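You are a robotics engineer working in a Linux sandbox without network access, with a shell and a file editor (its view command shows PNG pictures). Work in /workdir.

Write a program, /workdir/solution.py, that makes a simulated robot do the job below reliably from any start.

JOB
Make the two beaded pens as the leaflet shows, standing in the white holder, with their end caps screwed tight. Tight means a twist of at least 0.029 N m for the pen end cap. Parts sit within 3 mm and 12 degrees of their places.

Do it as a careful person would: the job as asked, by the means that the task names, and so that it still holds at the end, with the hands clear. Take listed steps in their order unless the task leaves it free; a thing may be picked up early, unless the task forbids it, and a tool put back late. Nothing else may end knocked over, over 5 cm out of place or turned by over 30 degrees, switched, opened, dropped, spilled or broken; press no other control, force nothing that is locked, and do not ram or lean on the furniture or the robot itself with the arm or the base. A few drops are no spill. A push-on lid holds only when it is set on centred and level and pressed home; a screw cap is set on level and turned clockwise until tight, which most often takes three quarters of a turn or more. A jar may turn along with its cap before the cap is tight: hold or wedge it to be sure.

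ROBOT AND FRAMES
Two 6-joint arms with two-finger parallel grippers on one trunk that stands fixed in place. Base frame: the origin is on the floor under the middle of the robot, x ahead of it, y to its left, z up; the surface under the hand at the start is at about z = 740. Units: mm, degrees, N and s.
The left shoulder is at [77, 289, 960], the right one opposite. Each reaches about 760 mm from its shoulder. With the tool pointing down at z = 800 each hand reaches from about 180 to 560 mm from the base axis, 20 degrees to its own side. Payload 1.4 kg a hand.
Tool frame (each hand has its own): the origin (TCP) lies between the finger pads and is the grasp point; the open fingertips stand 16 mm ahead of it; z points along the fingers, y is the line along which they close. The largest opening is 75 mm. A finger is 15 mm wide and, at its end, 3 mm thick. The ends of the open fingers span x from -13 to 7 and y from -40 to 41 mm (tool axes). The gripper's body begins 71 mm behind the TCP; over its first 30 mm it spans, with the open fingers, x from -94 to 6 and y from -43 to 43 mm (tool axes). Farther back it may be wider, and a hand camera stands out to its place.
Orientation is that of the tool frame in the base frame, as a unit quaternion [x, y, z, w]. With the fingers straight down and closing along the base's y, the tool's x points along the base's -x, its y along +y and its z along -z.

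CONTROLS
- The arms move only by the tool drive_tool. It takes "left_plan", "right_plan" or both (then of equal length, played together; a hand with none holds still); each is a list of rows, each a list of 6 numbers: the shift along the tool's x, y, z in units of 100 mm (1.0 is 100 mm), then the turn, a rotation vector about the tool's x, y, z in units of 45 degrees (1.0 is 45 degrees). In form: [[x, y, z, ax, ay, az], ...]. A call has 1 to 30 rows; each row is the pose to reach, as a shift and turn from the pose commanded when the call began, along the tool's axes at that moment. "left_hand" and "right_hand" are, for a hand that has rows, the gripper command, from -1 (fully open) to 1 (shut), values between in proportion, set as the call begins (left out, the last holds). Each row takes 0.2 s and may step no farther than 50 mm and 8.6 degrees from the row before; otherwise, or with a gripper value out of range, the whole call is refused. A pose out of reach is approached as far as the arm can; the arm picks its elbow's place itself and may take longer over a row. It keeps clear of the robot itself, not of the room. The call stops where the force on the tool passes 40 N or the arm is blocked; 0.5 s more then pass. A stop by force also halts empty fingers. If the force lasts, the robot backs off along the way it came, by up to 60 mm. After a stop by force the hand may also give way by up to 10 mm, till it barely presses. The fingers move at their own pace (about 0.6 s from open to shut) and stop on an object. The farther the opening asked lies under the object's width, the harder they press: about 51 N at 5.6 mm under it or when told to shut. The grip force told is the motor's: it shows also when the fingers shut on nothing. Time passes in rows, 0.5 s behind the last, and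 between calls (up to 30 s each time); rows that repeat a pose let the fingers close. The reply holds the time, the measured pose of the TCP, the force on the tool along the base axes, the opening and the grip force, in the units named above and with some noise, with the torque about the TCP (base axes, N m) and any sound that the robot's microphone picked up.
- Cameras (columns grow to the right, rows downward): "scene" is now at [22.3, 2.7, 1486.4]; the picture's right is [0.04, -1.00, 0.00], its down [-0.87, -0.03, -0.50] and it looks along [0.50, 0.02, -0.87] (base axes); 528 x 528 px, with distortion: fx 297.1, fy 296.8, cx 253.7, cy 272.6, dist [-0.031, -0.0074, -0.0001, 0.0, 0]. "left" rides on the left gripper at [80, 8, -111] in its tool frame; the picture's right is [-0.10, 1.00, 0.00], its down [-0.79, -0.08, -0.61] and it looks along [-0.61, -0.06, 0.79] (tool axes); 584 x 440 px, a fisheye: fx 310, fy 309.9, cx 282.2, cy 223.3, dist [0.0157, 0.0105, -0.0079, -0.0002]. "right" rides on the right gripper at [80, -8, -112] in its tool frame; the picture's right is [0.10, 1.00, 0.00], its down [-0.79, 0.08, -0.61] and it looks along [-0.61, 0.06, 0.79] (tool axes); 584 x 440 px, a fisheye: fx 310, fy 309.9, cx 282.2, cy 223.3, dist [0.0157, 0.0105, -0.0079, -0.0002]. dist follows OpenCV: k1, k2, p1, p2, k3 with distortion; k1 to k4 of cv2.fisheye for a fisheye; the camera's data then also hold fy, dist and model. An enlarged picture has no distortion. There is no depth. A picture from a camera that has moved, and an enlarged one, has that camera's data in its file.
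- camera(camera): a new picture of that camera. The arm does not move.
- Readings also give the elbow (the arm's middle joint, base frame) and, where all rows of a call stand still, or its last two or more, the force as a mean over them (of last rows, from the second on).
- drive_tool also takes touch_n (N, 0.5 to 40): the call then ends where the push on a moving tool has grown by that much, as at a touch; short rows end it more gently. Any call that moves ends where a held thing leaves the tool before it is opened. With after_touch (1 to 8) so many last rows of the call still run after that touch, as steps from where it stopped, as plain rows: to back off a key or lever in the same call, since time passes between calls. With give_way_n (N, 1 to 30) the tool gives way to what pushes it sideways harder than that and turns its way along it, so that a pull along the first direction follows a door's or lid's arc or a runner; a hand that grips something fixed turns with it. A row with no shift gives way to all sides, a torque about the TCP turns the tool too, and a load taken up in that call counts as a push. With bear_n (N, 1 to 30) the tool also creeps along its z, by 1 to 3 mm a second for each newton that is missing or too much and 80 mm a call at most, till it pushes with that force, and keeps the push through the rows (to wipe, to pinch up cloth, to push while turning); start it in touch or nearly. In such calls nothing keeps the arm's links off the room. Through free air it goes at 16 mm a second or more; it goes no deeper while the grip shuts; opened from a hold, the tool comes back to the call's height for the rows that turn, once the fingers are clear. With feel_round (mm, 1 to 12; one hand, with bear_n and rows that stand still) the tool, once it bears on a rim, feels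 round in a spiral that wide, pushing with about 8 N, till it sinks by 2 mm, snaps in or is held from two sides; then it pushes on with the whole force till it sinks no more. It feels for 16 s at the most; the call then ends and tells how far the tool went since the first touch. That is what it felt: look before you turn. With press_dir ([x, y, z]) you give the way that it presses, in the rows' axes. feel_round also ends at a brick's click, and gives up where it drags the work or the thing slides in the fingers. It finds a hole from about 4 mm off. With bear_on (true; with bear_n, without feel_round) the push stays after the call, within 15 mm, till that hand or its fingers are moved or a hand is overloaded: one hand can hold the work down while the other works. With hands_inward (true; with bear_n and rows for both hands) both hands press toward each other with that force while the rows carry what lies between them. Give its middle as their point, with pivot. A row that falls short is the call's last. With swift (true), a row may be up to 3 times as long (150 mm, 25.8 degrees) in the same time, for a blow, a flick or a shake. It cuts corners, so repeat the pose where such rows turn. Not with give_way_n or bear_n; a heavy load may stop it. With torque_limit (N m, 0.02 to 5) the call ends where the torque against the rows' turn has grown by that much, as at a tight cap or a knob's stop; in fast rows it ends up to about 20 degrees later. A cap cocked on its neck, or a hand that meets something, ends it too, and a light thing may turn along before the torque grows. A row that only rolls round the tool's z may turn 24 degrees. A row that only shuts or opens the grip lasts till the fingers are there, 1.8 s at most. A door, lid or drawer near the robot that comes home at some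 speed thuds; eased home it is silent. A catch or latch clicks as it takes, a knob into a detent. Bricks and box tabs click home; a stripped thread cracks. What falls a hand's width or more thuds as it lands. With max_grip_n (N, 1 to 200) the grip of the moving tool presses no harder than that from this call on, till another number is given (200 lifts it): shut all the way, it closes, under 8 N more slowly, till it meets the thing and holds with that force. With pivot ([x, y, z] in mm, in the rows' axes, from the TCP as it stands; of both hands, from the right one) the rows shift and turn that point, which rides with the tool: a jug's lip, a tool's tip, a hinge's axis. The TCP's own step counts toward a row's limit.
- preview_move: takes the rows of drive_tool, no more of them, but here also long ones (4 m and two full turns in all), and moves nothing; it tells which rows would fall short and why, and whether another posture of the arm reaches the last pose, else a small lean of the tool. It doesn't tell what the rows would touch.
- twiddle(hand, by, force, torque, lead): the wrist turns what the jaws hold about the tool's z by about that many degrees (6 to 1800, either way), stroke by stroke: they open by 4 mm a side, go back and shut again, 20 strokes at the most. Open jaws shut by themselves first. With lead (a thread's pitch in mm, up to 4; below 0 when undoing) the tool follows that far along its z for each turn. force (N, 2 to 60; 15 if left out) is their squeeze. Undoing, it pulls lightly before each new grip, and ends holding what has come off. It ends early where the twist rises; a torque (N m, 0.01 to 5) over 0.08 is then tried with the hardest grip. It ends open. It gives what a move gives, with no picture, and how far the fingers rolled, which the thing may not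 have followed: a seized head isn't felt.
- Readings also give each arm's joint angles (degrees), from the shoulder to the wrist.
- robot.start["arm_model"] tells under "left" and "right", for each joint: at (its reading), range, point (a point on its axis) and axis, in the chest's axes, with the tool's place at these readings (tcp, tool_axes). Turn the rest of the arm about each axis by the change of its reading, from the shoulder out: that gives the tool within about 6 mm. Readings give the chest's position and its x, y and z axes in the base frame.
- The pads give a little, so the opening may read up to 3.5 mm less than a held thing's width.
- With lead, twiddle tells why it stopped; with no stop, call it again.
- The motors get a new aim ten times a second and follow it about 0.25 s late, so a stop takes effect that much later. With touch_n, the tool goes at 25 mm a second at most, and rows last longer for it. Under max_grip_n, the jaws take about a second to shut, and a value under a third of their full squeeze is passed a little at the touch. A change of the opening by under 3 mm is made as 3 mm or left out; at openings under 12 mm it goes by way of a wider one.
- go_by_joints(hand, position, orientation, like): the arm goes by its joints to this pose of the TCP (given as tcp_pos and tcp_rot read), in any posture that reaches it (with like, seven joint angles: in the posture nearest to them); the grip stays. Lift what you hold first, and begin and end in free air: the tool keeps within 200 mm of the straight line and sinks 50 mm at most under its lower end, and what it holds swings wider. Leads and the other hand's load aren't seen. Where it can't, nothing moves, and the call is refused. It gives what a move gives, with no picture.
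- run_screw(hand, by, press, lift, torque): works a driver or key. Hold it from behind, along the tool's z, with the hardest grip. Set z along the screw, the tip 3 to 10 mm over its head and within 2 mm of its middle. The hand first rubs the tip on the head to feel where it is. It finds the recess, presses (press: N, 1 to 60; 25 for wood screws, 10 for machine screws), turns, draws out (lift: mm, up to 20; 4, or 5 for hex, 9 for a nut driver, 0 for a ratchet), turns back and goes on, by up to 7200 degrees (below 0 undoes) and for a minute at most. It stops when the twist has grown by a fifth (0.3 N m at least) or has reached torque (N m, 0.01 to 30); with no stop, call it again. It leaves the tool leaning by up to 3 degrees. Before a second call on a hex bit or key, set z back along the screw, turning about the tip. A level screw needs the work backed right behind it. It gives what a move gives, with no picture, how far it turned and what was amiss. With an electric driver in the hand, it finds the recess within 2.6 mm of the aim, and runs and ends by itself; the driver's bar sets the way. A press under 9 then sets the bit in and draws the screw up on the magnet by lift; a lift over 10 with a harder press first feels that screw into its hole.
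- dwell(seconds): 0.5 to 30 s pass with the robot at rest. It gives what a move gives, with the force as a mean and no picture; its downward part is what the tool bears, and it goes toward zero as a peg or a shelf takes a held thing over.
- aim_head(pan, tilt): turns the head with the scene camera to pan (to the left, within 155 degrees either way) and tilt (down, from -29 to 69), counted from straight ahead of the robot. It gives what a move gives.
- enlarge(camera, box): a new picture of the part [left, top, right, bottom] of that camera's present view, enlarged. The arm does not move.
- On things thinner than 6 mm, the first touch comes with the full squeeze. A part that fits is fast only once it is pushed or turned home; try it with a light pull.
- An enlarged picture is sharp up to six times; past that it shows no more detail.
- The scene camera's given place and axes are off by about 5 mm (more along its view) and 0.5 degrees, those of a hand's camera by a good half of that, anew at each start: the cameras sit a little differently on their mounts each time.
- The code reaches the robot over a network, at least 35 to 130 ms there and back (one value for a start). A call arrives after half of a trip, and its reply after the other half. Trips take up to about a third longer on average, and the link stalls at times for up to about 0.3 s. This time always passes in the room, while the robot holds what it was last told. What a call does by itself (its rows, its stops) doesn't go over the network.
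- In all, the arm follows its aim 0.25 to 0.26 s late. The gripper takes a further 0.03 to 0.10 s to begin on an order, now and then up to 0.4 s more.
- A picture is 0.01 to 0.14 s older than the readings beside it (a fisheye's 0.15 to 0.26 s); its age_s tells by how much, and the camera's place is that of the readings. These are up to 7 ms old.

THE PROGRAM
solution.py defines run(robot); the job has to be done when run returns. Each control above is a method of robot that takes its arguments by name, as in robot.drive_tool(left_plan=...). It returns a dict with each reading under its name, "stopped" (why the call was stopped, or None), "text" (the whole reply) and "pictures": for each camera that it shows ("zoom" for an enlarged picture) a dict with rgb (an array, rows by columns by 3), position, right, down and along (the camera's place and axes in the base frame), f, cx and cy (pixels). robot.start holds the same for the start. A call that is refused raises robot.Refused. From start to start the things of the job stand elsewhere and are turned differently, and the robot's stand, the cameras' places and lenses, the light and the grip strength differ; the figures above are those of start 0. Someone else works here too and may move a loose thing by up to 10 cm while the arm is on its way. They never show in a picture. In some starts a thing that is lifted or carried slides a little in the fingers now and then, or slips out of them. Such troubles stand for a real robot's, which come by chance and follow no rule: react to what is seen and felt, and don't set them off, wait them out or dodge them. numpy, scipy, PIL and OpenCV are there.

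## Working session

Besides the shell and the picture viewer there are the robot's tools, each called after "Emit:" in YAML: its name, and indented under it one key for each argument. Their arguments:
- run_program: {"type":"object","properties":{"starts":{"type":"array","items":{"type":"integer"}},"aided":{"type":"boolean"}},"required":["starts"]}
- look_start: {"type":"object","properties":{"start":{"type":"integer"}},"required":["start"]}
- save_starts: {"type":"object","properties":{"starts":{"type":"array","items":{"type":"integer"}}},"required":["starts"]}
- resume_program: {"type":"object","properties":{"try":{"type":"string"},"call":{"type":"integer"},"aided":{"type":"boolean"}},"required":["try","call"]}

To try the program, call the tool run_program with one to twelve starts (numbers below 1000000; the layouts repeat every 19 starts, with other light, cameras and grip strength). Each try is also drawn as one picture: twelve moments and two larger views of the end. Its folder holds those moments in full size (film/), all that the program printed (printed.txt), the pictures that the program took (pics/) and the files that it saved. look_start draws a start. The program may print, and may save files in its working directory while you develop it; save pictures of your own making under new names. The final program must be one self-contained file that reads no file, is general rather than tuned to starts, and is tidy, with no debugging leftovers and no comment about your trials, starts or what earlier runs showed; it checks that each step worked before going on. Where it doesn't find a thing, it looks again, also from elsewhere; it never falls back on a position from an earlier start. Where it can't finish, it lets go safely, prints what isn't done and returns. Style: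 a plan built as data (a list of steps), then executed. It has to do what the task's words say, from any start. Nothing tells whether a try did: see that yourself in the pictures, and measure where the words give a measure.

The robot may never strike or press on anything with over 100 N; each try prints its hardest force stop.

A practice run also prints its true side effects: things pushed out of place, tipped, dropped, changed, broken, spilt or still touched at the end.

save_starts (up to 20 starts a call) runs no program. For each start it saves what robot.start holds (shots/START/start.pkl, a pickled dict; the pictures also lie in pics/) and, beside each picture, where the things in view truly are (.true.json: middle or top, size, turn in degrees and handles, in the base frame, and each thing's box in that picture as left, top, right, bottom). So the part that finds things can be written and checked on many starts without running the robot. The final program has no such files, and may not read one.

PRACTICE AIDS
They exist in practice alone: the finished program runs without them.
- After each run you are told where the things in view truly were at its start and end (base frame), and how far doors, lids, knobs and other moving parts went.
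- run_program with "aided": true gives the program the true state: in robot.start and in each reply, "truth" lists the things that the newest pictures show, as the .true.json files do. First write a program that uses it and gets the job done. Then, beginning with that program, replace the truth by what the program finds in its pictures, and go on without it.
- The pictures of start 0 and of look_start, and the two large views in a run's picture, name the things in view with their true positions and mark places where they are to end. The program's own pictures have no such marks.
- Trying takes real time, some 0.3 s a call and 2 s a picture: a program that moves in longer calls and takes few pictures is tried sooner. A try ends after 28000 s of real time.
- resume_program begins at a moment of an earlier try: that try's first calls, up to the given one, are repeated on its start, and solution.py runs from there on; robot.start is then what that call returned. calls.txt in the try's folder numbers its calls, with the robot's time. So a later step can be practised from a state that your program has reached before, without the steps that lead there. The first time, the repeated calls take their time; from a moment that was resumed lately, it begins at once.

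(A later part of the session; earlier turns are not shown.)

Emit:
run_program:
  starts: [146,147,148,150,151,152,156,157,158,159,160,162]

```text
start 146: the program ran to its end; ended at 1043 s after 680 calls; force stops 0; side effects: none; picture: runs/036_start146/film.png
truly, at the start (base frame, mm): pen holder middle [554.0, 18.0, 760.0], turned -56.0 degrees; beadable pen middle [396.0, -14.0, 764.0], turned -92.0 degrees; round bead middle [529.0, 233.0, 769.0], turned -105.0 degrees; faceted bead middle [491.0, -305.0, 769.0], turned -97.0 degrees; flower bead middle [457.0, 195.0, 774.0], turned -105.0 degrees; round bead middle [564.0, -202.0, 769.0], turned -97.0 degrees; beadable pen middle [440.0, -16.0, 764.0], turned -92.0 degrees; round bead middle [551.0, -312.0, 769.0], turned -97.0 degrees; star bead middle [504.0, -195.0, 774.0], turned -97.0 degrees; faceted bead middle [515.0, 179.0, 769.0], turned -105.0 degrees; round bead middle [485.0, 301.0, 769.0], turned -105.0 degrees; pen end cap middle [471.0, 248.0, 769.0], turned -105.0 degrees; pen end cap middle [557.0, -257.0, 769.0], turned -97.0 degrees; heart bead middle [498.0, -250.0, 774.0], turned -97.0 degrees; pin board middle [528.0, -253.0, 754.0], turned -97.0 degrees; pen rest middle [418.0, -12.0, 752.0], turned -92.0 degrees
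truly, at the end (base frame, mm): pen holder middle [555.0, 19.0, 760.0], turned -57.0 degrees; beadable pen middle [533.0, 52.0, 822.0], turned -52.0 degrees; round bead middle [532.0, 52.0, 833.0], turned -145.0 degrees; faceted bead middle [532.0, 52.0, 847.0], turned -78.0 degrees; flower bead middle [532.0, 53.0, 866.0], turned -46.0 degrees; round bead middle [533.0, 52.0, 885.0], turned -78.0 degrees; beadable pen middle [578.0, -14.0, 822.0], turned -35.0 degrees; round bead middle [578.0, -13.0, 833.0], turned -63.0 degrees; star bead middle [578.0, -12.0, 852.0], turned -142.0 degrees; faceted bead middle [579.0, -13.0, 871.0], turned -110.0 degrees; round bead middle [579.0, -12.0, 885.0], turned -134.0 degrees; pen end cap middle [532.0, 52.0, 898.0], turned 69.0 degrees; pen end cap middle [579.0, -12.0, 898.0], turned -141.0 degrees; heart bead middle [497.0, -251.0, 774.0], turned -97.0 degrees; cube bead middle [542.0, 286.0, 768.0], turned -104.0 degrees; pin board middle [499.0, 241.0, 754.0], turned -104.0 degrees
Both pens are made.

start 147: the program ran to its end; ended at 1013 s after 660 calls; force stops 0; side effects: pen bead green on the floor; picture: runs/036_start147/film.png
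truly, at the start (base frame, mm): pen holder middle [501.0, 84.0, 760.0], turned 45.0 degrees; beadable pen middle [323.0, 57.0, 764.0], turned -103.0 degrees; round bead middle [467.0, 305.0, 769.0], turned -98.0 degrees; faceted bead middle [460.0, -185.0, 769.0], turned -103.0 degrees; flower bead middle [400.0, 260.0, 774.0], turned -98.0 degrees; round bead middle [543.0, -92.0, 769.0], turned -103.0 degrees; beadable pen middle [366.0, 48.0, 764.0], turned -103.0 degrees; round bead middle [518.0, -199.0, 769.0], turned -103.0 degrees; star bead middle [485.0, -78.0, 774.0], turned -103.0 degrees; faceted bead middle [459.0, 251.0, 769.0], turned -98.0 degrees; round bead middle [415.0, 368.0, 769.0], turned -98.0 degrees; pen end cap middle [408.0, 314.0, 769.0], turned -98.0 degrees; pen end cap middle [531.0, -146.0, 769.0], turned -103.0 degrees; pen rest middle [345.0, 55.0, 752.0], turned -103.0 degrees; pin board middle [437.0, 309.0, 754.0], turned -98.0 degrees; short divider middle [390.0, -620.0, 764.0], turned -90.0 degrees
truly, at the end (base frame, mm): pen holder middle [501.0, 84.0, 760.0], turned 45.0 degrees; beadable pen middle [529.0, 113.0, 822.0], turned -26.0 degrees; round bead middle [529.0, 113.0, 833.0], turned -138.0 degrees; faceted bead middle [529.0, 113.0, 847.0], turned -71.0 degrees; flower bead middle [530.0, 113.0, 866.0], turned 154.0 degrees; round bead middle [529.0, 114.0, 885.0], turned -93.0 degrees; beadable pen middle [473.0, 56.0, 822.0], turned -42.0 degrees; round bead middle [473.0, 56.0, 833.0], turned -62.0 degrees; star bead middle [473.0, 56.0, 852.0], turned -130.0 degrees; faceted bead middle [473.0, 56.0, 871.0], turned -154.0 degrees; pen end cap middle [529.0, 113.0, 899.0], turned 126.0 degrees; pen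 end cap middle [530.0, -146.0, 769.0], turned -103.0 degrees; cube bead middle [474.0, 360.0, 768.0], turned -98.0 degrees; pin board middle [437.0, 310.0, 754.0], turned -98.0 degrees; heart bead middle [472.0, -132.0, 774.0], turned -103.0 degrees; pin board middle [501.0, -139.0, 754.0], turned -103.0 degrees
thread / green round / teal pen: the green round is not where it was
thread / green round / teal pen: the green round is not to be found
thread / green round / teal pen: the green round is not to be found
thread / green round / teal pen: the green round is not to be found
thread / green round / teal pen: the green round is not to be found
thread / green round / teal pen: the green round is not to be found
Not done: thread / green round / teal pen; thread / right cap / teal pen; tighten / right cap / teal pen; withdraw

start 148: the program ran to its end; ended at 1030 s after 653 calls; force stops 0; side effects: none; picture: runs/036_start148/film.png
truly, at the start (base frame, mm): pen holder middle [505.0, 110.0, 760.0], turned -56.0 degrees; beadable pen middle [326.0, 89.0, 764.0], turned -81.0 degrees; round bead middle [526.0, 355.0, 769.0], turned -112.0 degrees; faceted bead middle [431.0, -227.0, 769.0], turned -58.0 degrees; flower bead middle [450.0, 327.0, 774.0], turned -112.0 degrees; round bead middle [423.0, -102.0, 769.0], turned -58.0 degrees; beadable pen middle [370.0, 96.0, 764.0], turned -81.0 degrees; round bead middle [482.0, -195.0, 769.0], turned -58.0 degrees; star bead middle [372.0, -134.0, 774.0], turned -58.0 degrees; faceted bead middle [506.0, 304.0, 769.0], turned -112.0 degrees; round bead middle [491.0, 429.0, 769.0], turned -112.0 degrees; pen end cap middle [471.0, 378.0, 769.0], turned -112.0 degrees; pen end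 cap middle [452.0, -149.0, 769.0], turned -58.0 degrees; heart bead middle [402.0, -181.0, 774.0], turned -58.0 degrees; pin board middle [427.0, -165.0, 754.0], turned -58.0 degrees; pen rest middle [348.0, 96.0, 752.0], turned -81.0 degrees
truly, at the end (base frame, mm): pen holder middle [506.0, 111.0, 760.0], turned -56.0 degrees; beadable pen middle [482.0, 143.0, 822.0], turned -33.0 degrees; round bead middle [482.0, 143.0, 833.0], turned -149.0 degrees; faceted bead middle [482.0, 143.0, 847.0], turned -15.0 degrees; flower bead middle [482.0, 143.0, 866.0], turned -138.0 degrees; round bead middle [481.0, 142.0, 885.0], turned -33.0 degrees; beadable pen middle [529.0, 78.0, 822.0], turned -32.0 degrees; round bead middle [529.0, 79.0, 833.0], turned -19.0 degrees; star bead middle [529.0, 78.0, 852.0], turned 41.0 degrees; faceted bead middle [529.0, 79.0, 871.0], turned -148.0 degrees; round bead middle [529.0, 79.0, 885.0], turned -168.0 degrees; pen end cap middle [481.0, 142.0, 899.0], turned 160.0 degrees; pen end cap middle [530.0, 79.0, 899.0], turned -78.0 degrees; heart bead middle [401.0, -181.0, 774.0], turned -58.0 degrees; pin board middle [497.0, 367.0, 754.0], turned -112.0 degrees; cube bead middle [546.0, 407.0, 768.0], turned -112.0 degrees
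Both pens are made.

start 150: the program ran to its end; ended at 1050 s after 709 calls; force stops 0; side effects: none; picture: runs/036_start150/film.png
truly, at the start (base frame, mm): pen holder middle [520.0, 76.0, 760.0], turned 100.0 degrees; beadable pen middle [328.0, 59.0, 764.0], turned -106.0 degrees; round bead middle [447.0, 293.0, 769.0], turned -65.0 degrees; faceted bead middle [379.0, -202.0, 769.0], turned -110.0 degrees; flower bead middle [415.0, 218.0, 774.0], turned -65.0 degrees; round bead middle [473.0, -120.0, 769.0], turned -110.0 degrees; beadable pen middle [370.0, 47.0, 764.0], turned -106.0 degrees; round bead middle [435.0, -223.0, 769.0], turned -110.0 degrees; star bead middle [417.0, -99.0, 774.0], turned -110.0 degrees; faceted bead middle [470.0, 243.0, 769.0], turned -65.0 degrees; round bead middle [369.0, 317.0, 769.0], turned -65.0 degrees; pen end cap middle [392.0, 267.0, 769.0], turned -65.0 degrees; pen end cap middle [454.0, -172.0, 769.0], turned -110.0 degrees; pen rest middle [350.0, 56.0, 752.0], turned -106.0 degrees; pin board middle [419.0, 280.0, 754.0], turned -65.0 degrees; cube bead middle [423.0, 343.0, 768.0], turned -65.0 degrees
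truly, at the end (base frame, mm): pen holder middle [521.0, 76.0, 760.0], turned 100.0 degrees; beadable pen middle [514.0, 115.0, 822.0], turned -23.0 degrees; round bead middle [514.0, 115.0, 833.0], turned -94.0 degrees; faceted bead middle [514.0, 115.0, 847.0], turned -69.0 degrees; flower bead middle [513.0, 115.0, 866.0], turned -33.0 degrees; round bead middle [514.0, 115.0, 885.0], turned -91.0 degrees; beadable pen middle [528.0, 37.0, 822.0], turned -39.0 degrees; round bead middle [527.0, 37.0, 833.0], turned -74.0 degrees; star bead middle [528.0, 37.0, 852.0], turned -137.0 degrees; faceted bead middle [527.0, 37.0, 871.0], turned -106.0 degrees; round bead middle [528.0, 37.0, 885.0], turned -93.0 degrees; pen end cap middle [514.0, 115.0, 898.0], turned 172.0 degrees; pen end cap middle [528.0, 37.0, 898.0], turned -168.0 degrees; cube bead middle [423.0, 343.0, 768.0], turned -65.0 degrees; pin board middle [419.0, 280.0, 754.0], turned -65.0 degrees; heart bead middle [397.0, -151.0, 774.0], turned -110.0 degrees
Both pens are made.

start 151: the program ran to its end; ended at 1086 s after 734 calls; force stops 0; side effects: none; picture: runs/036_start151/film.png
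truly, at the start (base frame, mm): pen holder middle [547.0, 96.0, 760.0], turned -102.0 degrees; beadable pen middle [377.0, 101.0, 764.0], turned -89.0 degrees; round bead middle [543.0, 328.0, 769.0], turned -69.0 degrees; faceted bead middle [457.0, -214.0, 769.0], turned -86.0 degrees; flower bead middle [506.0, 256.0, 774.0], turned -69.0 degrees; round bead middle [510.0, -100.0, 769.0], turned -86.0 degrees; beadable pen middle [421.0, 102.0, 764.0], turned -89.0 degrees; round bead middle [517.0, -209.0, 769.0], turned -86.0 degrees; star bead middle [450.0, -104.0, 774.0], turned -86.0 degrees; faceted bead middle [562.0, 277.0, 769.0], turned -69.0 degrees; round bead middle [467.0, 358.0, 769.0], turned -69.0 degrees; pen end cap middle [487.0, 307.0, 769.0], turned -69.0 degrees; pen end cap middle [513.0, -155.0, 769.0], turned -86.0 degrees; pen rest middle [399.0, 105.0, 752.0], turned -89.0 degrees; pin board middle [515.0, 317.0, 754.0], turned -69.0 degrees; cube bead middle [523.0, 379.0, 768.0], turned -69.0 degrees
truly, at the end (base frame, mm): pen holder middle [548.0, 96.0, 760.0], turned -102.0 degrees; beadable pen middle [556.0, 134.0, 822.0], turned -32.0 degrees; round bead middle [556.0, 134.0, 833.0], turned -97.0 degrees; faceted bead middle [557.0, 133.0, 847.0], turned -71.0 degrees; flower bead middle [556.0, 134.0, 866.0], turned -31.0 degrees; round bead middle [557.0, 133.0, 885.0], turned -75.0 degrees; beadable pen middle [541.0, 58.0, 822.0], turned -41.0 degrees; round bead middle [541.0, 58.0, 833.0], turned -58.0 degrees; star bead middle [541.0, 59.0, 852.0], turned -146.0 degrees; faceted bead middle [542.0, 59.0, 871.0], turned -108.0 degrees; round bead middle [542.0, 59.0, 885.0], turned -119.0 degrees; pen end cap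 middle [557.0, 132.0, 898.0], turned -171.0 degrees; pen end cap middle [542.0, 59.0, 898.0], turned -142.0 degrees; cube bead middle [522.0, 379.0, 768.0], turned -69.0 degrees; pin board middle [514.0, 317.0, 754.0], turned -69.0 degrees; heart bead middle [452.0, -161.0, 774.0], turned -85.0 degrees
Both pens are made.

start 152: the program ran to its end; ended at 1077 s after 751 calls; force stops 0; side effects: none; picture: runs/036_start152/film.png
truly, at the start (base frame, mm): pen holder middle [479.0, 38.0, 760.0], turned 88.0 degrees; beadable pen middle [352.0, 37.0, 764.0], turned -94.0 degrees; round bead middle [499.0, 277.0, 769.0], turned -68.0 degrees; faceted bead middle [363.0, -255.0, 769.0], turned -79.0 degrees; flower bead middle [464.0, 204.0, 774.0], turned -68.0 degrees; round bead middle [401.0, -136.0, 769.0], turned -79.0 degrees; beadable pen middle [395.0, 34.0, 764.0], turned -94.0 degrees; round bead middle [422.0, -244.0, 769.0], turned -79.0 degrees; star bead middle [342.0, -147.0, 774.0], turned -79.0 degrees; faceted bead middle [520.0, 226.0, 769.0], turned -68.0 degrees; round bead middle [423.0, 305.0, 769.0], turned -68.0 degrees; pen end cap middle [443.0, 254.0, 769.0], turned -68.0 degrees; pen end cap middle [412.0, -190.0, 769.0], turned -79.0 degrees; heart bead middle [353.0, -201.0, 774.0], turned -79.0 degrees; pin board middle [382.0, -196.0, 754.0], turned -79.0 degrees; pen rest middle [374.0, 39.0, 752.0], turned -94.0 degrees
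truly, at the end (base frame, mm): pen holder middle [480.0, 38.0, 760.0], turned 88.0 degrees; beadable pen middle [481.0, 78.0, 822.0], turned -45.0 degrees; round bead middle [480.0, 78.0, 833.0], turned -97.0 degrees; faceted bead middle [481.0, 78.0, 847.0], turned -8.0 degrees; flower bead middle [480.0, 78.0, 866.0], turned -59.0 degrees; round bead middle [480.0, 78.0, 885.0], turned -49.0 degrees; beadable pen middle [480.0, -1.0, 822.0], turned -51.0 degrees; round bead middle [480.0, -1.0, 833.0], turned -48.0 degrees; star bead middle [480.0, 0.0, 852.0], turned -138.0 degrees; faceted bead middle [481.0, 0.0, 871.0], turned -117.0 degrees; round bead middle [481.0, 0.0, 885.0], turned -117.0 degrees; pen end cap middle [481.0, 78.0, 899.0], turned -175.0 degrees; pen end cap middle [481.0, 0.0, 898.0], turned -133.0 degrees; heart bead middle [352.0, -201.0, 774.0], turned -79.0 degrees; cube bead middle [477.0, 328.0, 768.0], turned -68.0 degrees; pin board middle [470.0, 266.0, 754.0], turned -68.0 degrees
Both pens are made.

start 156: the program ran to its end; ended at 1144 s after 790 calls; force stops 0; side effects: none; picture: runs/036_start156/film.png
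truly, at the start (base frame, mm): pen holder middle [544.0, -31.0, 760.0], turned 109.0 degrees; beadable pen middle [362.0, -42.0, 764.0], turned -86.0 degrees; round bead middle [522.0, 186.0, 769.0], turned -95.0 degrees; faceted bead middle [534.0, -331.0, 769.0], turned -84.0 degrees; flower bead middle [458.0, 137.0, 774.0], turned -95.0 degrees; round bead middle [582.0, -215.0, 769.0], turned -84.0 degrees; beadable pen middle [406.0, -39.0, 764.0], turned -86.0 degrees; round bead middle [594.0, -325.0, 769.0], turned -84.0 degrees; star bead middle [522.0, -222.0, 774.0], turned -84.0 degrees; faceted bead middle [517.0, 131.0, 769.0], turned -95.0 degrees; round bead middle [467.0, 246.0, 769.0], turned -95.0 degrees; pen end cap middle [462.0, 191.0, 769.0], turned -95.0 degrees; pen end cap middle [588.0, -270.0, 769.0], turned -84.0 degrees; heart bead middle [528.0, -277.0, 774.0], turned -84.0 degrees; pen rest middle [383.0, -38.0, 752.0], turned -86.0 degrees; pin board middle [558.0, -273.0, 754.0], turned -84.0 degrees
truly, at the end (base frame, mm): pen holder middle [545.0, -31.0, 760.0], turned 109.0 degrees; beadable pen middle [533.0, 7.0, 822.0], turned 46.0 degrees; round bead middle [533.0, 6.0, 833.0], turned -121.0 degrees; faceted bead middle [534.0, 7.0, 847.0], turned -17.0 degrees; flower bead middle [533.0, 7.0, 866.0], turned -44.0 degrees; round bead middle [534.0, 7.0, 885.0], turned -46.0 degrees; beadable pen middle [559.0, -68.0, 822.0], turned 42.0 degrees; round bead middle [559.0, -68.0, 833.0], turned -45.0 degrees; star bead middle [560.0, -67.0, 852.0], turned -145.0 degrees; faceted bead middle [560.0, -67.0, 871.0], turned -115.0 degrees; round bead middle [561.0, -67.0, 885.0], turned -138.0 degrees; pen end cap middle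 [535.0, 7.0, 898.0], turned 166.0 degrees; pen end cap middle [561.0, -67.0, 898.0], turned -132.0 degrees; heart bead middle [528.0, -277.0, 774.0], turned -84.0 degrees; cube bead middle [526.0, 241.0, 768.0], turned -95.0 degrees; pin board middle [491.0, 189.0, 754.0], turned -95.0 degrees
Both pens are made.

start 157: the program ran to its end; ended at 554 s after 292 calls; force stops 0; side effects: none; picture: runs/036_start157/film.png
truly, at the start (base frame, mm): pen holder middle [509.0, 40.0, 760.0], turned 113.0 degrees; beadable pen middle [356.0, -1.0, 764.0], turned -101.0 degrees; round bead middle [534.0, 322.0, 769.0], turned -91.0 degrees; faceted bead middle [455.0, -262.0, 769.0], turned -89.0 degrees; flower bead middle [473.0, 268.0, 774.0], turned -91.0 degrees; round bead middle [512.0, -150.0, 769.0], turned -89.0 degrees; beadable pen middle [399.0, -9.0, 764.0], turned -101.0 degrees; round bead middle [515.0, -260.0, 769.0], turned -89.0 degrees; star bead middle [452.0, -152.0, 774.0], turned -89.0 degrees; faceted bead middle [533.0, 267.0, 769.0], turned -91.0 degrees; round bead middle [475.0, 378.0, 769.0], turned -91.0 degrees; pen end cap middle [474.0, 323.0, 769.0], turned -91.0 degrees; pen end cap middle [513.0, -205.0, 769.0], turned -89.0 degrees; pen rest middle [378.0, -2.0, 752.0], turned -101.0 degrees; short divider middle [390.0, -670.0, 764.0], turned -90.0 degrees; long divider middle [430.0, -670.0, 764.0], turned -90.0 degrees
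truly, at the end (base frame, mm): pen holder middle [509.0, 40.0, 760.0], turned 113.0 degrees; beadable pen middle [494.0, 76.0, 822.0], turned -40.0 degrees; round bead middle [476.0, 95.0, 787.0], turned -164.0 degrees; faceted bead middle [455.0, -262.0, 769.0], turned -89.0 degrees; flower bead middle [473.0, 269.0, 774.0], turned -91.0 degrees; round bead middle [512.0, -150.0, 769.0], turned -89.0 degrees; beadable pen middle [399.0, -9.0, 764.0], turned 94.0 degrees; round bead middle [515.0, -260.0, 769.0], turned -89.0 degrees; star bead middle [452.0, -152.0, 774.0], turned -89.0 degrees; faceted bead middle [533.0, 267.0, 769.0], turned -91.0 degrees; round bead middle [475.0, 378.0, 769.0], turned -91.0 degrees; pen end cap middle [513.0, -205.0, 769.0], turned -89.0 degrees; heart bead middle [453.0, -207.0, 774.0], turned -89.0 degrees; cube bead middle [535.0, 377.0, 768.0], turned -91.0 degrees; pin board middle [504.0, 322.0, 754.0], turned -91.0 degrees; pin board middle [483.0, -206.0, 754.0], turned -89.0 degrees
thread / white round / pink pen: the white round is not where it was
thread / white round / pink pen: the white round is not to be found
thread / white round / pink pen: the white round is not to be found
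thread / white round / pink pen: the white round is not to be found
thread / white round / pink pen: the white round is not to be found
thread / white round / pink pen: the white round is not to be found
Not done: thread / white round / pink pen; thread / beige faceted / pink pen; thread / yellow flower / pink pen; thread / pink round / pink pen; thread / left cap / pink pen; tighten / left cap / pink pen; stand_pen / teal pen; thread / purple round / teal pen; thread / blue star / teal pen; thread / orange faceted / teal pen; thread / green round / teal pen; thread / right cap / teal pen; tighten / right cap / teal pen; withdraw

start 158: the program ran to its end; ended at 1086 s after 732 calls; force stops 0; side effects: none; picture: runs/036_start158/film.png
truly, at the start (base frame, mm): pen holder middle [517.0, 18.0, 760.0], turned 133.0 degrees; beadable pen middle [322.0, 70.0, 764.0], turned -150.0 degrees; faceted bead middle [317.0, -117.0, 769.0], turned -138.0 degrees; round bead middle [439.0, -89.0, 769.0], turned -138.0 degrees; beadable pen middle [344.0, 32.0, 764.0], turned -150.0 degrees; round bead middle [357.0, -162.0, 769.0], turned -138.0 degrees; star bead middle [399.0, -44.0, 774.0], turned -138.0 degrees; pen end cap middle [398.0, -126.0, 769.0], turned -138.0 degrees; heart bead middle [358.0, -81.0, 774.0], turned -138.0 degrees; pin board middle [378.0, -103.0, 754.0], turned -138.0 degrees; capsule leaflet middle [404.0, -361.0, 873.0], turned 45.0 degrees; pen rest middle [336.0, 52.0, 752.0], turned -150.0 degrees
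truly, at the end (base frame, mm): pen holder middle [517.0, 18.0, 760.0], turned 133.0 degrees; beadable pen middle [490.0, 48.0, 822.0], turned -22.0 degrees; round bead middle [490.0, 47.0, 833.0], turned -174.0 degrees; faceted bead middle [490.0, 47.0, 847.0], turned -141.0 degrees; flower bead middle [490.0, 47.0, 866.0], turned 141.0 degrees; round bead middle [490.0, 48.0, 885.0], turned -115.0 degrees; beadable pen middle [544.0, -11.0, 822.0], turned 13.0 degrees; round bead middle [545.0, -11.0, 833.0], turned -123.0 degrees; star bead middle [544.0, -11.0, 852.0], turned -138.0 degrees; faceted bead middle [544.0, -11.0, 871.0], turned -156.0 degrees; round bead middle [544.0, -11.0, 885.0], turned -175.0 degrees; pen end cap middle [490.0, 47.0, 899.0], turned 115.0 degrees; pen end cap middle [544.0, -11.0, 899.0], turned 157.0 degrees; capsule leaflet middle [404.0, -361.0, 873.0], turned 45.0 degrees; heart bead middle [358.0, -81.0, 774.0], turned -139.0 degrees; pin board middle [377.0, -104.0, 754.0], turned -139.0 degrees
Both pens are made.

start 159: the program ran to its end; ended at 1058 s after 697 calls; force stops 0; side effects: none; picture: runs/036_start159/film.png
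truly, at the start (base frame, mm): pen holder middle [564.0, 39.0, 760.0], turned -75.0 degrees; beadable pen middle [384.0, 36.0, 764.0], turned -73.0 degrees; round bead middle [580.0, 326.0, 769.0], turned -68.0 degrees; faceted bead middle [450.0, -205.0, 769.0], turned -112.0 degrees; flower bead middle [544.0, 253.0, 774.0], turned -68.0 degrees; round bead middle [546.0, -125.0, 769.0], turned -112.0 degrees; beadable pen middle [426.0, 49.0, 764.0], turned -73.0 degrees; round bead middle [505.0, -227.0, 769.0], turned -112.0 degrees; star bead middle [490.0, -103.0, 774.0], turned -112.0 degrees; faceted bead middle [600.0, 275.0, 769.0], turned -68.0 degrees; round bead middle [504.0, 355.0, 769.0], turned -68.0 degrees; pen end cap middle [524.0, 304.0, 769.0], turned -68.0 degrees; pen end cap middle [526.0, -176.0, 769.0], turned -112.0 degrees; short divider middle [440.0, -670.0, 764.0], turned -90.0 degrees; long divider middle [480.0, -670.0, 764.0], turned -90.0 degrees; cube bead middle [560.0, 377.0, 768.0], turned -68.0 degrees
truly, at the end (base frame, mm): pen holder middle [564.0, 39.0, 760.0], turned -75.0 degrees; beadable pen middle [555.0, 77.0, 822.0], turned 46.0 degrees; round bead middle [555.0, 77.0, 833.0], turned -106.0 degrees; faceted bead middle [555.0, 76.0, 847.0], turned -78.0 degrees; flower bead middle [555.0, 77.0, 866.0], turned -42.0 degrees; round bead middle [555.0, 75.0, 885.0], turned -91.0 degrees; beadable pen middle [574.0, -1.0, 822.0], turned 11.0 degrees; round bead middle [574.0, -1.0, 833.0], turned -77.0 degrees; star bead middle [574.0, -1.0, 852.0], turned -146.0 degrees; faceted bead middle [575.0, -2.0, 871.0], turned -107.0 degrees; round bead middle [575.0, -2.0, 885.0], turned -121.0 degrees; pen end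 cap middle [556.0, 75.0, 898.0], turned -176.0 degrees; pen end cap middle [575.0, -3.0, 898.0], turned -162.0 degrees; cube bead middle [559.0, 377.0, 768.0], turned -69.0 degrees; pin board middle [552.0, 315.0, 754.0], turned -69.0 degrees; heart bead middle [469.0, -154.0, 774.0], turned -112.0 degrees
Both pens are made.

start 160: the program ran to its end; ended at 1085 s after 735 calls; force stops 0; side effects: none; picture: runs/036_start160/film.png
truly, at the start (base frame, mm): pen holder middle [551.0, -87.0, 760.0], turned -8.0 degrees; beadable pen middle [385.0, 13.0, 764.0], turned -79.0 degrees; round bead middle [487.0, 233.0, 769.0], turned -100.0 degrees; faceted bead middle [459.0, -286.0, 769.0], turned -89.0 degrees; flower bead middle [419.0, 190.0, 774.0], turned -100.0 degrees; round bead middle [517.0, -175.0, 769.0], turned -89.0 degrees; beadable pen middle [428.0, 22.0, 764.0], turned -79.0 degrees; round bead middle [519.0, -285.0, 769.0], turned -89.0 degrees; star bead middle [457.0, -176.0, 774.0], turned -89.0 degrees; faceted bead middle [478.0, 179.0, 769.0], turned -100.0 degrees; round bead middle [437.0, 298.0, 769.0], turned -100.0 degrees; pen end cap middle [428.0, 243.0, 769.0], turned -100.0 degrees; pen end cap middle [518.0, -230.0, 769.0], turned -89.0 degrees; heart bead middle [458.0, -231.0, 774.0], turned -89.0 degrees; pin board middle [488.0, -231.0, 754.0], turned -89.0 degrees; cube bead middle [496.0, 288.0, 768.0], turned -100.0 degrees
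truly, at the end (base frame, mm): pen holder middle [551.0, -87.0, 760.0], turned -9.0 degrees; beadable pen middle [512.0, -82.0, 822.0], turned 37.0 degrees; round bead middle [513.0, -82.0, 833.0], turned -143.0 degrees; faceted bead middle [512.0, -83.0, 847.0], turned -85.0 degrees; flower bead middle [512.0, -83.0, 866.0], turned -52.0 degrees; round bead middle [512.0, -83.0, 885.0], turned -55.0 degrees; beadable pen middle [591.0, -93.0, 822.0], turned 16.0 degrees; round bead middle [591.0, -93.0, 833.0], turned -68.0 degrees; star bead middle [591.0, -93.0, 852.0], turned -155.0 degrees; faceted bead middle [591.0, -93.0, 871.0], turned -120.0 degrees; round bead middle [591.0, -93.0, 885.0], turned -155.0 degrees; pen end cap middle [513.0, -84.0, 898.0], turned 143.0 degrees; pen end cap middle [591.0, -93.0, 899.0], turned -160.0 degrees; heart bead middle [457.0, -231.0, 774.0], turned -89.0 degrees; pin board middle [457.0, 239.0, 754.0], turned -100.0 degrees; pin board middle [487.0, -230.0, 754.0], turned -89.0 degrees
Both pens are made.

start 162: the program ran to its end; ended at 1095 s after 779 calls; force stops 0; side effects: none; picture: runs/036_start162/film.png
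truly, at the start (base frame, mm): pen holder middle [553.0, 49.0, 760.0], turned -84.0 degrees; beadable pen middle [377.0, 8.0, 764.0], turned -76.0 degrees; round bead middle [538.0, 309.0, 769.0], turned -76.0 degrees; faceted bead middle [448.0, -265.0, 769.0], turned -97.0 degrees; flower bead middle [493.0, 242.0, 774.0], turned -76.0 degrees; round bead middle [520.0, -162.0, 769.0], turned -97.0 degrees; beadable pen middle [419.0, 19.0, 764.0], turned -76.0 degrees; round bead middle [507.0, -272.0, 769.0], turned -97.0 degrees; star bead middle [461.0, -155.0, 774.0], turned -97.0 degrees; faceted bead middle [551.0, 256.0, 769.0], turned -76.0 degrees; round bead middle [466.0, 348.0, 769.0], turned -76.0 degrees; pen end cap middle [479.0, 295.0, 769.0], turned -76.0 degrees; pen end cap middle [514.0, -217.0, 769.0], turned -97.0 degrees; pen rest middle [397.0, 16.0, 752.0], turned -76.0 degrees; pin board middle [508.0, 302.0, 754.0], turned -76.0 degrees; short divider middle [440.0, -670.0, 764.0], turned -90.0 degrees
truly, at the end (base frame, mm): pen holder middle [553.0, 50.0, 760.0], turned -84.0 degrees; beadable pen middle [549.0, 90.0, 822.0], turned 50.0 degrees; round bead middle [549.0, 90.0, 833.0], turned -112.0 degrees; faceted bead middle [549.0, 90.0, 847.0], turned -82.0 degrees; flower bead middle [549.0, 90.0, 866.0], turned -35.0 degrees; round bead middle [549.0, 90.0, 885.0], turned -83.0 degrees; beadable pen middle [559.0, 11.0, 822.0], turned 46.0 degrees; round bead middle [560.0, 11.0, 833.0], turned -51.0 degrees; star bead middle [560.0, 12.0, 852.0], turned -137.0 degrees; faceted bead middle [560.0, 12.0, 871.0], turned -107.0 degrees; round bead middle [561.0, 12.0, 885.0], turned -113.0 degrees; pen end cap middle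 [549.0, 90.0, 899.0], turned 175.0 degrees; pen end cap middle [561.0, 13.0, 898.0], turned -124.0 degrees; heart bead middle [453.0, -210.0, 774.0], turned -97.0 degrees; cube bead middle [523.0, 364.0, 768.0], turned -76.0 degrees; pin board middle [508.0, 303.0, 754.0], turned -75.0 degrees
Both pens are made.
```

```bash
cd /workdir; grep -n "TROUBLE" runs/036_*/log.txt | cut -c1-150; echo; n=$(grep -n "== thread white round" runs/036_start157/log.txt | head -1 | cut -d: -f1); sed -n "$n,+95p" runs/036_start157/log.txt | cut -c1-210
```

```text
runs/036_start147/log.txt:878:534  760.1 TROUBLE the green round is not where it was
runs/036_start147/log.txt:982:564  823.1 TROUBLE the green round is not to be found
runs/036_start147/log.txt:1066:586  864.9 TROUBLE the green round is not to be found
runs/036_start147/log.txt:1148:606  905.7 TROUBLE the green round is not to be found
runs/036_start147/log.txt:1238:630  951.9 TROUBLE the green round is not to be found
runs/036_start147/log.txt:1332:657 1007.7 TROUBLE the green round is not to be found
runs/036_start157/log.txt:166:103  129.6 TROUBLE the white round is not where it was
runs/036_start157/log.txt:315:158  254.2 TROUBLE the white round is not to be found
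runs/036_start157/log.txt:408:184  308.2 TROUBLE the white round is not to be found
runs/036_start157/log.txt:515:217  381.7 TROUBLE the white round is not to be found
runs/036_start157/log.txt:631:255  473.8 TROUBLE the white round is not to be found
runs/036_start157/log.txt:740:289  548.0 TROUBLE the white round is not to be found

 62   76.8 == thread white round pink pen
 62   76.8 == bring white round pink pen
 62   76.8 == take_part white round pink pen
 62   76.8 == pick left white round
 62   76.8 == park right
 63   83.1 play right 18  at [ 358.6 -339.9 1068.5] err [ 1.12  1.93 -1.11] 0.6 F [-0.2, 0.1, 0.4] w 75.1 0.1  
 64   84.4 play left 1 {'max_grip_n': 200, 'left_hand': 0.28} at [448.9 105.  884.3] err [ 1.06 -0.83 -1.37] 0.1 F [-0.2, -0.3, 0.0] w 27.0 0.0  
 65   87.9 play left 14  at [504.3 326.8 819.9] err [ 0.44 -2.79  1.3 ] 0.7 F [-1.1, 0.2, 0.9] w 27.0 0.0  
 66   87.9    fit left left OK 0.80 [ 0.81  0.09 -0.48  0.08 -0.02  0.04]
 66   87.9    fit left left board OK 0.87 [-3.76  0.08 -1.77 -0.07  0.37  0.41]
 67   90.5 play left 7  at [519.9 330.5 782.1] err [-1.22 -1.08  1.12] 0.5 F [-0.9, 0.5, 0.0] w 27.0 0.0  
 68   91.7 play left 3  at [522.4 331.1 778.6] err [-1.53 -1.1   0.76] 0.6 F [0.6, -1.0, 0.1] w 27.0 0.2  
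 69   91.7    fit left white round OK 1.00 [-1.12 -0.28 -0.75 -0.01 -0.02  0.14]
 69   91.7 == seize left white round
 70   94.2 play left 3 {'max_grip_n': 15, 'left_hand': 1.0} at [524.8 331.5 779.8] err [ 0.87 -0.1   1.26] 0.2 F [0.5, -0.1, 0.4] w 13.9 10.2  
 71   94.2    fit left white round OK 0.96 [-0.12  0.29  0.3  -0.01  0.01  0.01]
 72   97.1 play left 10  at [522.7 331.  798.6] err [-1.93 -0.56 -5.86] 0.6 F [0.4, 0.4, -0.1] w 13.9 10.0  
 73   97.1    fit left white round OK 0.98 [-0.1   0.23  0.05 -0.   -0.02  0.01]
 74  100.5 play left 12  at [489.4  84.5 930.7] err [0.35 1.21 0.09] 0.4 F [0.2, -1.0, 0.9] w 12.8 14.5  
 76  107.0 play right 25  at [486.8  -5.3 951.1] err [ 1.56 -2.45  1.53] 0.5 F [0.1, -0.2, -1.2] w 75.1 0.1  
 78  107.0    fit right pink pen OK 0.88 [-3.36  0.12  2.05 -0.24  0.68  0.09]
 78  107.0    fit right left OK 0.91 [-1.39 -1.29  1.3   0.67  0.35  0.48]
 78  107.0    fit right white round OK 0.97 [-0.42 -0.16 -0.72  0.08  0.5   0.02]
 78  107.0    fit left pink pen OK 0.97 [ 2.79 -1.29 -0.33 -0.35 -0.69  0.08]
 78  107.0    fit left white round OK 1.00 [ 0.12 -0.04  0.41  0.02  0.    0.01]
 78  107.0 WATCHED [ 1.23  1.59 14.29] lean 0.8 lift -0.2
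 78  107.0 == enter left white round pink pen
 79  109.6 play left 5  at [489.9  83.6 924.1] err [1.77 0.94 3.95] 0.4 F [-0.6, 0.7, 1.4] w 12.8 13.8  
 80  110.8 play left 3  at [487.9  83.1 918.7] err [1.02 0.44 2.49] 0.3 F [0.1, -0.7, 0.9] w 12.8 14.0  
 81  111.8 play left 2  at [488.3  84.1 919. ] err [0.61 0.69 1.38] 0.4 F [-0.4, -0.4, -1.1] w 12.8 14.1  
 83  111.8    fit right pink pen OK 0.84 [-1.5  -3.87  1.21  0.25 -0.07  0.21]
 83  111.8    fit right white round OK 0.93 [ 1.61  0.9  -0.41  0.05  0.27 -0.07]
 83  111.8    fit left pink pen OK 1.00 [-1.25  2.18  1.02 -0.3  -0.09 -0.06]
 83  111.8    fit left white round OK 1.00 [ 0.07 -0.    0.03  0.02 -0.    0.01]
 83  111.8 WATCHED [ 2.42 -2.27  1.04] lean 0.6 lift 1.0
 84  113.8 play left 3  at [487.3  84.2 918.2] err [ 2.23 -0.68 -2.28] 0.2 F [0.9, -0.5, 0.9] w 12.8 14.9  
 85  115.0 play left 3  at [484.9  86.  919.6] err [ 0.59 -0.31 -4.12] 0.4 F [-0.7, 0.1, -1.4] w 12.8 14.0  
 86  116.0 play left 2  at [485.6  85.1 923.2] err [-0.46 -0.72 -2.34] 0.3 F [-0.5, 1.3, 0.1] w 12.8 14.0  
 87  117.1 play left 2  at [486.3  86.  923.4] err [-0.71 -0.19 -0.32] 0.2 F [-0.9, -0.3, 0.2] w 12.8 13.6  
 89  117.1    fit right pink pen OK 0.85 [-1.01 -0.7   2.37  0.09 -0.06  0.06]
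 89  117.1    fit right white round OK 0.97 [ 0.29 -0.07 -0.82  0.03  0.2  -0.02]
 89  117.1    fit left pink pen OK 0.95 [-0.71  0.8   0.04  0.   -0.03 -0.01]
 89  117.1    fit left white round OK 1.00 [-0.    0.04  0.08  0.01  0.04  0.02]
 89  117.1 WATCHED [ 1.95 -2.35  3.98] lean 1.1 lift 2.8
 90  119.1 play left 3  at [485.3  86.7 921.2] err [-0.07 -1.04 -2.42] 0.5 F [0.3, -0.9, 0.4] w 12.8 14.2  
 91  120.1 play left 2  at [485.3  87.4 922. ] err [ 0.03 -1.05 -3.64] 0.5 F [0.1, -0.9, 0.0] w 12.8 14.4  
 93  120.1    fit right pink pen OK 0.87 [-0.37  0.04  1.01  0.01  0.06  0.04]
 93  120.1    fit right white round OK 1.00 [ 0.19  0.23 -1.21 -0.02  0.24  0.01]
 93  120.1    fit left pink pen OK 0.93 [-0.32  0.04 -0.19  0.03 -0.02  0.  ]
 93  120.1    fit left white round OK 1.00 [ 0.03 -0.01 -0.02  0.    0.02 -0.  ]
 93  120.1 WATCHED [ 0.66 -0.29  2.56] lean 1.5 lift 3.0
 93  120.1 == lower left white round pink pen
 94  122.3 play left 4  at [485.3  88.1 916.7] err [ 0.49 -0.45 -0.38] 0.4 F [1.0, 0.1, 0.0] w 12.8 14.7  
 95  123.5 play left 3  at [485.   88.2 914.3] err [ 0.19 -0.35  0.54] 0.3 F [0.1, 0.3, 0.6] w 12.8 14.3  
 97  123.5    fit right pink pen OK 0.73 [ 0.03 -0.03  0.22  0.02  0.04  0.03]
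 97  123.5    fit right white round OK 0.96 [-0.09  0.06  0.23  0.02  0.04  0.03]
 97  123.5    fit left pink pen OK 0.98 [-0.24 -0.24 -0.5   0.06 -0.16 -0.01]
 97  123.5    fit left white round OK 1.00 [-0.01  0.   -0.    0.   -0.01  0.  ]
 97  123.5 WATCHED [ 0.62  0.6  -4.06] lean 1.3 lift 2.9
 97  123.5 == lower left white round pink pen
 98  125.9 play left 5  at [485.6  88.1 908. ] err [ 0.79 -0.65  3.84] 0.4 F [0.0, 0.4, 0.4] w 12.8 13.7  
 99  127.4 play left 4  at [485.3  88.6 901.4] err [ 0.49 -0.25  3.38] 0.3 F [0.7, -0.6, -0.7] w 12.8 14.6  
 99  127.4 == release white round pink pen
100  128.4 play left 1 {'max_grip_n': 200, 'left_hand': 0.15} at [484.6  88.8 900.3] err [-0.11 -0.15  2.18] 0.3 F [-1.3, 0.6, 0.1] w 31.9 0.0  
100  128.4 == land white round pink pen
100  128.4 == land pink pen holder
101  129.6 play left 3  at [464.6 104.2 941.7] err [ 2.04 -1.13 -0.92] 0.1 F [1.1, -0.2, 0.1] w 31.9 0.1  
102  129.6    fit right pink pen OK 0.97 [ 0.48  2.07 -0.84 -0.07  0.29 -0.05]
102  129.6       plain 0.09 against 0.14
102  129.6    fit right white round FAIL 0.14 [-0.54 -0.43 -0.2   0.28 -0.32 -1.04]
103  129.6    fit right pink pen OK 0.93 [-0.23  0.18 -0.09  0.06  0.03  0.03]
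103  129.6       plain 0.13 against 0.17
103  129.6    fit right white round FAIL 0.17 [-0.54 -0.79 -0.41  0.45 -0.47 13.83]
103  129.6 TROUBLE the white round is not where it was
103  129.6 == recover white round pink pen
103  129.6 == disengage
104  131.3 play left 1  at [464.3 103.3 941.7] err [-0.1 -0.8 -0.3] 0.0 F [-1.0, 1.5, -0.8] w 31.9 0.2  
105  132.1 play right 1  at [487.3  -4.7 951.6] err [ 0.4 -0.6  1. ] 0.2 F [-0.4, 0.1, 0.2] w 75.1 0.0  
105  132.1 == find_furniture
105  132.1 == park left
106  135.2 play left 12  at [ 359.2  342.  1068.5] err [ 2.58 -0.24 -1.9 ] 0.8 F [0.2, 0.0, 0.6] w 31.9 0.0  
106  135.2 == park right
108  141.6 play right 25  at [ 358.1 -339.4 1067.3] err [ 0.63  2.03 -2.7 ] 0.6 F [-0.7, 0.2, -1.1] w 75.1 0.1  
111  142.7 == find left board
112  142.7    fit scene left board OK 0.93 [ 2.54  2.98 -0.23 -0.06  0.03 -0.06]
112  142.7 == find right board
113  142.7    fit scene right board OK 0.90 [ 1.91  1.27 -0.17  0.04 -0.05 -0.26]
113  142.7 == find rest
114  142.7    fit scene rest OK 0.70 [-3.37  2.84 -0.33  0.18  0.    0.02]
114  142.7 == find holder
115  142.7    fit scene holder OK 1.00 [ 0.49  0.98  0.3   0.   -0.04 -0.21]
115  142.7 == inspect white round
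115  142.7 == park right
116  150.1 play left 16  at [459.9 119.9 902.2] err [-0.4   2.29  1.98] 0.7 F [-1.6, -0.2, 0.2] w 31.9 0.0  
117  150.1    fit left left OK 0.48 [ 0.62  0.06 -0.42 -0.03 -0.02  0.1 ]
117  150.1    fit left holder OK 0.90 [ 1.38 -1.7   0.75  0.01 -0.24 -0.2 ]
```

```bash
cd /workdir; n=$(grep -n "== thread green round" runs/036_start147/log.txt | head -1 | cut -d: -f1); sed -n "$n,+95p" runs/036_start147/log.txt | cut -c1-210
```

```text
490  705.9 == thread green round teal pen
490  705.9 == bring green round teal pen
490  705.9 == take_part green round teal pen
490  705.9 == pick left green round
490  705.9 == park right
491  713.1 play right 24  at [ 358.4 -340.6 1067. ] err [ 0.92  0.73 -1.97] 0.7 F [0.5, -0.3, -0.4] w 26.8 0.0  
492  714.1 play left 1 {'max_grip_n': 200, 'left_hand': 0.28} at [447.7  79.3 943.7] err [ 0.67 -2.42 -0.47] 0.4 F [-0.3, 0.2, 0.4] w 27.3 0.0  
493  717.5 play left 14  at [378.7 370.8 819.4] err [ 0.32 -1.49  0.36] 0.5 F [-0.5, -0.8, 0.5] w 27.3 0.1  
494  717.5    fit left left OK 0.79 [ 0.47  0.01 -0.58  0.09 -0.01  0.04]
494  717.5    fit left left board OK 0.96 [-2.49 -0.37 -1.43 -0.44  0.37  0.26]
495  719.9 play left 7  at [393.7 376.1 780.3] err [-1.16 -1.41 -1.04] 0.4 F [-0.6, 0.4, 1.2] w 27.3 0.2  
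496  721.1 play left 3  at [397.2 377.2 779.3] err [-0.49 -1.64 -0.75] 0.2 F [-0.3, 0.1, 0.8] w 27.3 0.1  
497  721.1    fit left green round OK 0.99 [-0.95 -1.02 -0.34  0.02 -0.02 -0.17]
497  721.1 == seize left green round
498  723.5 play left 3 {'max_grip_n': 15, 'left_hand': 1.0} at [398.5 377.5 780.4] err [ 0.41 -0.54 -0.05] 0.2 F [-0.4, 0.0, 0.8] w 13.0 15.7  
499  723.5    fit left green round OK 0.88 [ 0.27 -0.22  0.26  0.01 -0.01 -0.05]
500  726.1 play left 9  at [397.2 377.2 800.6] err [-0.95 -0.93 -4.46] 0.5 F [-1.1, -0.4, -0.3] w 13.0 15.6  
501  726.1    fit left green round OK 0.99 [-0.17  0.17  0.11  0.    0.04  0.02]
502  729.8 play left 14  at [469.   71.3 932.6] err [0.58 2.82 1.13] 0.6 F [-2.4, 1.2, -0.6] w 13.0 16.1  
503  735.3 play right 24  at [466.2 -18.7 950.2] err [ 1.28 -1.31  0.45] 0.4 F [-1.1, 0.8, 0.0] w 26.8 0.0  
505  735.3    fit right teal pen OK 0.84 [-0.9   1.34 -0.41  0.45  0.08  0.09]
505  735.3    fit right left OK 0.96 [-1.16 -1.27  1.17  0.45  0.14  0.39]
505  735.3    fit right green round OK 1.00 [-1.18 -0.35 -0.36  0.02  0.32 -0.02]
505  735.3    fit left teal pen OK 0.88 [-2.67 -2.37 -0.2  -0.34  0.22  0.05]
505  735.3       plain 0.55 against 0.55
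505  735.3    fit left green round OK 0.55 [ 0.25 -0.01  0.75  0.02  0.1  -0.  ]
505  735.3 WATCHED [ 0.02  5.11 16.31] lean 0.8 lift -0.1
505  735.3 == enter left green round teal pen
506  737.7 play left 5  at [470.1  64.5 923.9] err [ 1.31 -0.61  3.63] 0.2 F [0.7, -0.1, 0.5] w 13.0 15.4  
507  738.9 play left 3  at [467.5  66.4 916.6] err [ 0.3  -0.28 -0.29] 0.5 F [0.0, 0.5, -0.3] w 13.0 16.0  
508  740.1 play left 3  at [468.8  66.2 919. ] err [ 0.27 -0.48 -1.62] 0.3 F [-0.8, -0.5, -0.3] w 13.0 15.8  
510  740.1    fit right teal pen OK 0.80 [ 0.15 -0.24  0.08 -0.1  -0.1   0.  ]
510  740.1    fit right green round OK 1.00 [ 0.09 -0.13 -0.38  0.05  0.39 -0.01]
510  740.1    fit left teal pen OK 0.85 [-0.18 -0.06  0.25  0.01  0.01  0.  ]
510  740.1       plain 0.54 against 0.54
510  740.1    fit left green round OK 0.54 [ 0.25  0.16  0.07  0.    0.06 -0.01]
510  740.1 WATCHED [0.49 0.37 2.74] lean 1.2 lift -0.0
510  740.1 == lower left green round teal pen
511  742.2 play left 4  at [469.2  66.2 915. ] err [ 0.87 -0.58  3.12] 0.2 F [-0.4, 0.3, -0.3] w 13.0 16.4  
512  743.5 play left 3  at [468.3  65.2 910.5] err [ 0.62 -1.58  3.24] 0.3 F [2.7, -1.3, 0.2] w 13.0 15.8  
514  743.5    fit right teal pen OK 0.49 [-0.7   0.55 -0.2  -1.09 -1.3   0.04]
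514  743.5    fit right green round OK 0.91 [ 0.58  0.76  1.42  0.09  0.01 -0.03]
514  743.5    fit left teal pen FAIL 0.71 [ 1.24  0.53 -1.06 -1.58  1.88 -0.01]
514  743.5       plain 0.65 against 0.63
514  743.5    fit left orange faceted FAIL 0.63 [-0.    5.14  1.19 -1.61 -0.89  1.32]
514  743.5       plain 0.48 against 0.48
514  743.5    fit left green round OK 0.48 [ 0.04  0.06  0.11 -0.01  0.14  0.01]
514  743.5 WATCHED [ 6.14  3.41 -5.5 ] lean 1.2 lift -0.1
514  743.5 == lower left green round teal pen
516  743.5    fit right teal pen OK 0.64 [-0.34  0.34  0.09  0.05  0.29  0.01]
516  743.5    fit right green round OK 0.97 [-0.33 -0.48 -1.36  0.   -0.25  0.02]
516  743.5    fit left teal pen FAIL 0.68 [ 1.78  1.88 -2.76 -1.58  1.33 -0.03]
516  743.5       plain 0.57 against 0.62
516  743.5    fit left orange faceted FAIL 0.62 [ 0.54  4.67  1.58 -0.93 -0.37  2.52]
516  743.5       plain 0.44 against 0.44
516  743.5    fit left green round OK 0.44 [ 0.13  0.14  0.43 -0.01  0.16  0.01]
516  743.5 WATCHED [ 5.89  2.61 -6.28] lean 1.1 lift -0.1
517  746.9 play left 6  at [468.9  66.8 918.7] err [ 0.27  0.02 -4.12] 0.6 F [-1.3, 0.4, -0.9] w 13.0 16.0  
519  746.9    fit right teal pen OK 0.80 [-0.81  1.02  0.23  0.17  0.73  0.07]
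519  746.9    fit right green round OK 1.00 [-0.53 -0.06 -0.58 -0.05  0.86  0.02]
519  746.9    fit left teal pen OK 0.78 [ 0.78  1.33 -1.7  -1.72  1.31  0.  ]
519  746.9       plain 0.57 against 0.57
519  746.9    fit left green round OK 0.57 [0.71 0.18 1.08 0.02 0.3  0.02]
519  746.9 WATCHED [ 5.91 -4.79  4.18] lean 2.7 lift -0.1
520  749.1 play left 4  at [463.7  71.1 920.2] err [ 0.67 -0.57 -3.22] 0.7 F [0.4, -1.7, -0.4] w 13.0 15.4  
521  750.1 play left 2  at [462.7  72.4 919.5] err [-0.23 -0.53 -4.02] 0.8 F [1.7, -2.0, 0.4] w 13.0 15.6  
522  751.1 play left 2  at [463.   72.7 919.4] err [-1.24 -0.23 -4.12] 0.7 F [0.8, -1.5, 0.1] w 13.0 15.7  
523  752.1 play left 2  at [464.5  71.8 921.1] err [-0.74 -1.13 -2.32] 0.5 F [-1.7, 1.1, -1.0] w 13.0 15.7  
525  752.1    fit right teal pen OK 0.77 [-0.62  0.7  -0.12  0.24  0.27  0.04]
525  752.1    fit right green round OK 1.00 [-0.49 -0.67 -0.11  0.03  0.61 -0.02]
525  752.1    fit left teal pen OK 0.72 [ 1.    1.42 -1.06 -0.17 -0.32  0.05]
525  752.1       plain 0.56 against 0.56
525  752.1    fit left green round OK 0.56 [0.47 0.09 0.05 0.02 0.05 0.03]
525  752.1 WATCHED [ 0.65 -0.65  6.85] lean 3.6 lift -0.1
525  752.1 == lower left green round teal pen
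526  754.4 play left 5  at [465.   71.5 914.6] err [ 0.51 -1.99  1.28] 0.2 F [0.1, 0.5, -0.3] w 13.0 16.0  
527  755.6 play left 3  at [463.8  72.8 909.3] err [ 0.21 -2.13  1.43] 0.2 F [0.4, 0.2, 0.3] w 13.0 16.0  
529  755.6    fit right teal pen OK 0.62 [ 0.36 -0.4  -0.25 -0.29 -0.26 -0.  ]
529  755.6    fit right green round OK 0.80 [ 0.08  0.49  0.18  0.02 -0.13  0.04]
529  755.6    fit left teal pen OK 0.77 [ 0.13  0.32 -0.39 -0.23  0.02 -0.  ]
529  755.6       plain 0.57 against 0.57
529  755.6    fit left green round OK 0.57 [ 0.35  0.09  0.03 -0.    0.12  0.03]
529  755.6 WATCHED [ 0.95  0.8  -4.72] lean 3.5 lift -0.1
529  755.6 == lower left green round teal pen
530  757.9 play left 5  at [464.3  73.2 901.3] err [ 0.61 -1.93  2.33] 0.2 F [0.3, -0.1, -0.5] w 13.0 15.6  
530  757.9 == release green round teal pen
531  758.9 play left 1 {'max_grip_n': 200, 'left_hand': 0.15} at [464.   73.3 899.8] err [ 0.41 -1.83  0.83] 0.2 F [-1.5, 0.6, -0.9] w 32.0 0.1  
531  758.9 == land green round teal pen
532  760.1 play left 3  at [445.2  87.4 939.7] err [ 2.41 -3.02 -1.8 ] 0.2 F [-0.3, -0.5, -0.6] w 32.0 0.0  heard: thud, thud
533  760.1    fit right teal pen OK 0.88 [-0.69  0.74 -0.02  2.16  1.8   0.08]
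533  760.1       plain 0.18 against 0.18
533  760.1    fit right green round FAIL 0.18 [ 0.19  0.14 -0.26 -0.01  0.24  3.32]
534  760.1    fit right teal pen OK 0.87 [ 0.66  0.54 -0.09  0.24 -0.34 -0.01]
534  760.1       plain 0.29 against 0.18
534  760.1    fit right green round FAIL 0.18 [  0.27   0.39  -0.18  -0.26   0.18 -11.97]
534  760.1 TROUBLE the green round is not where it was
```

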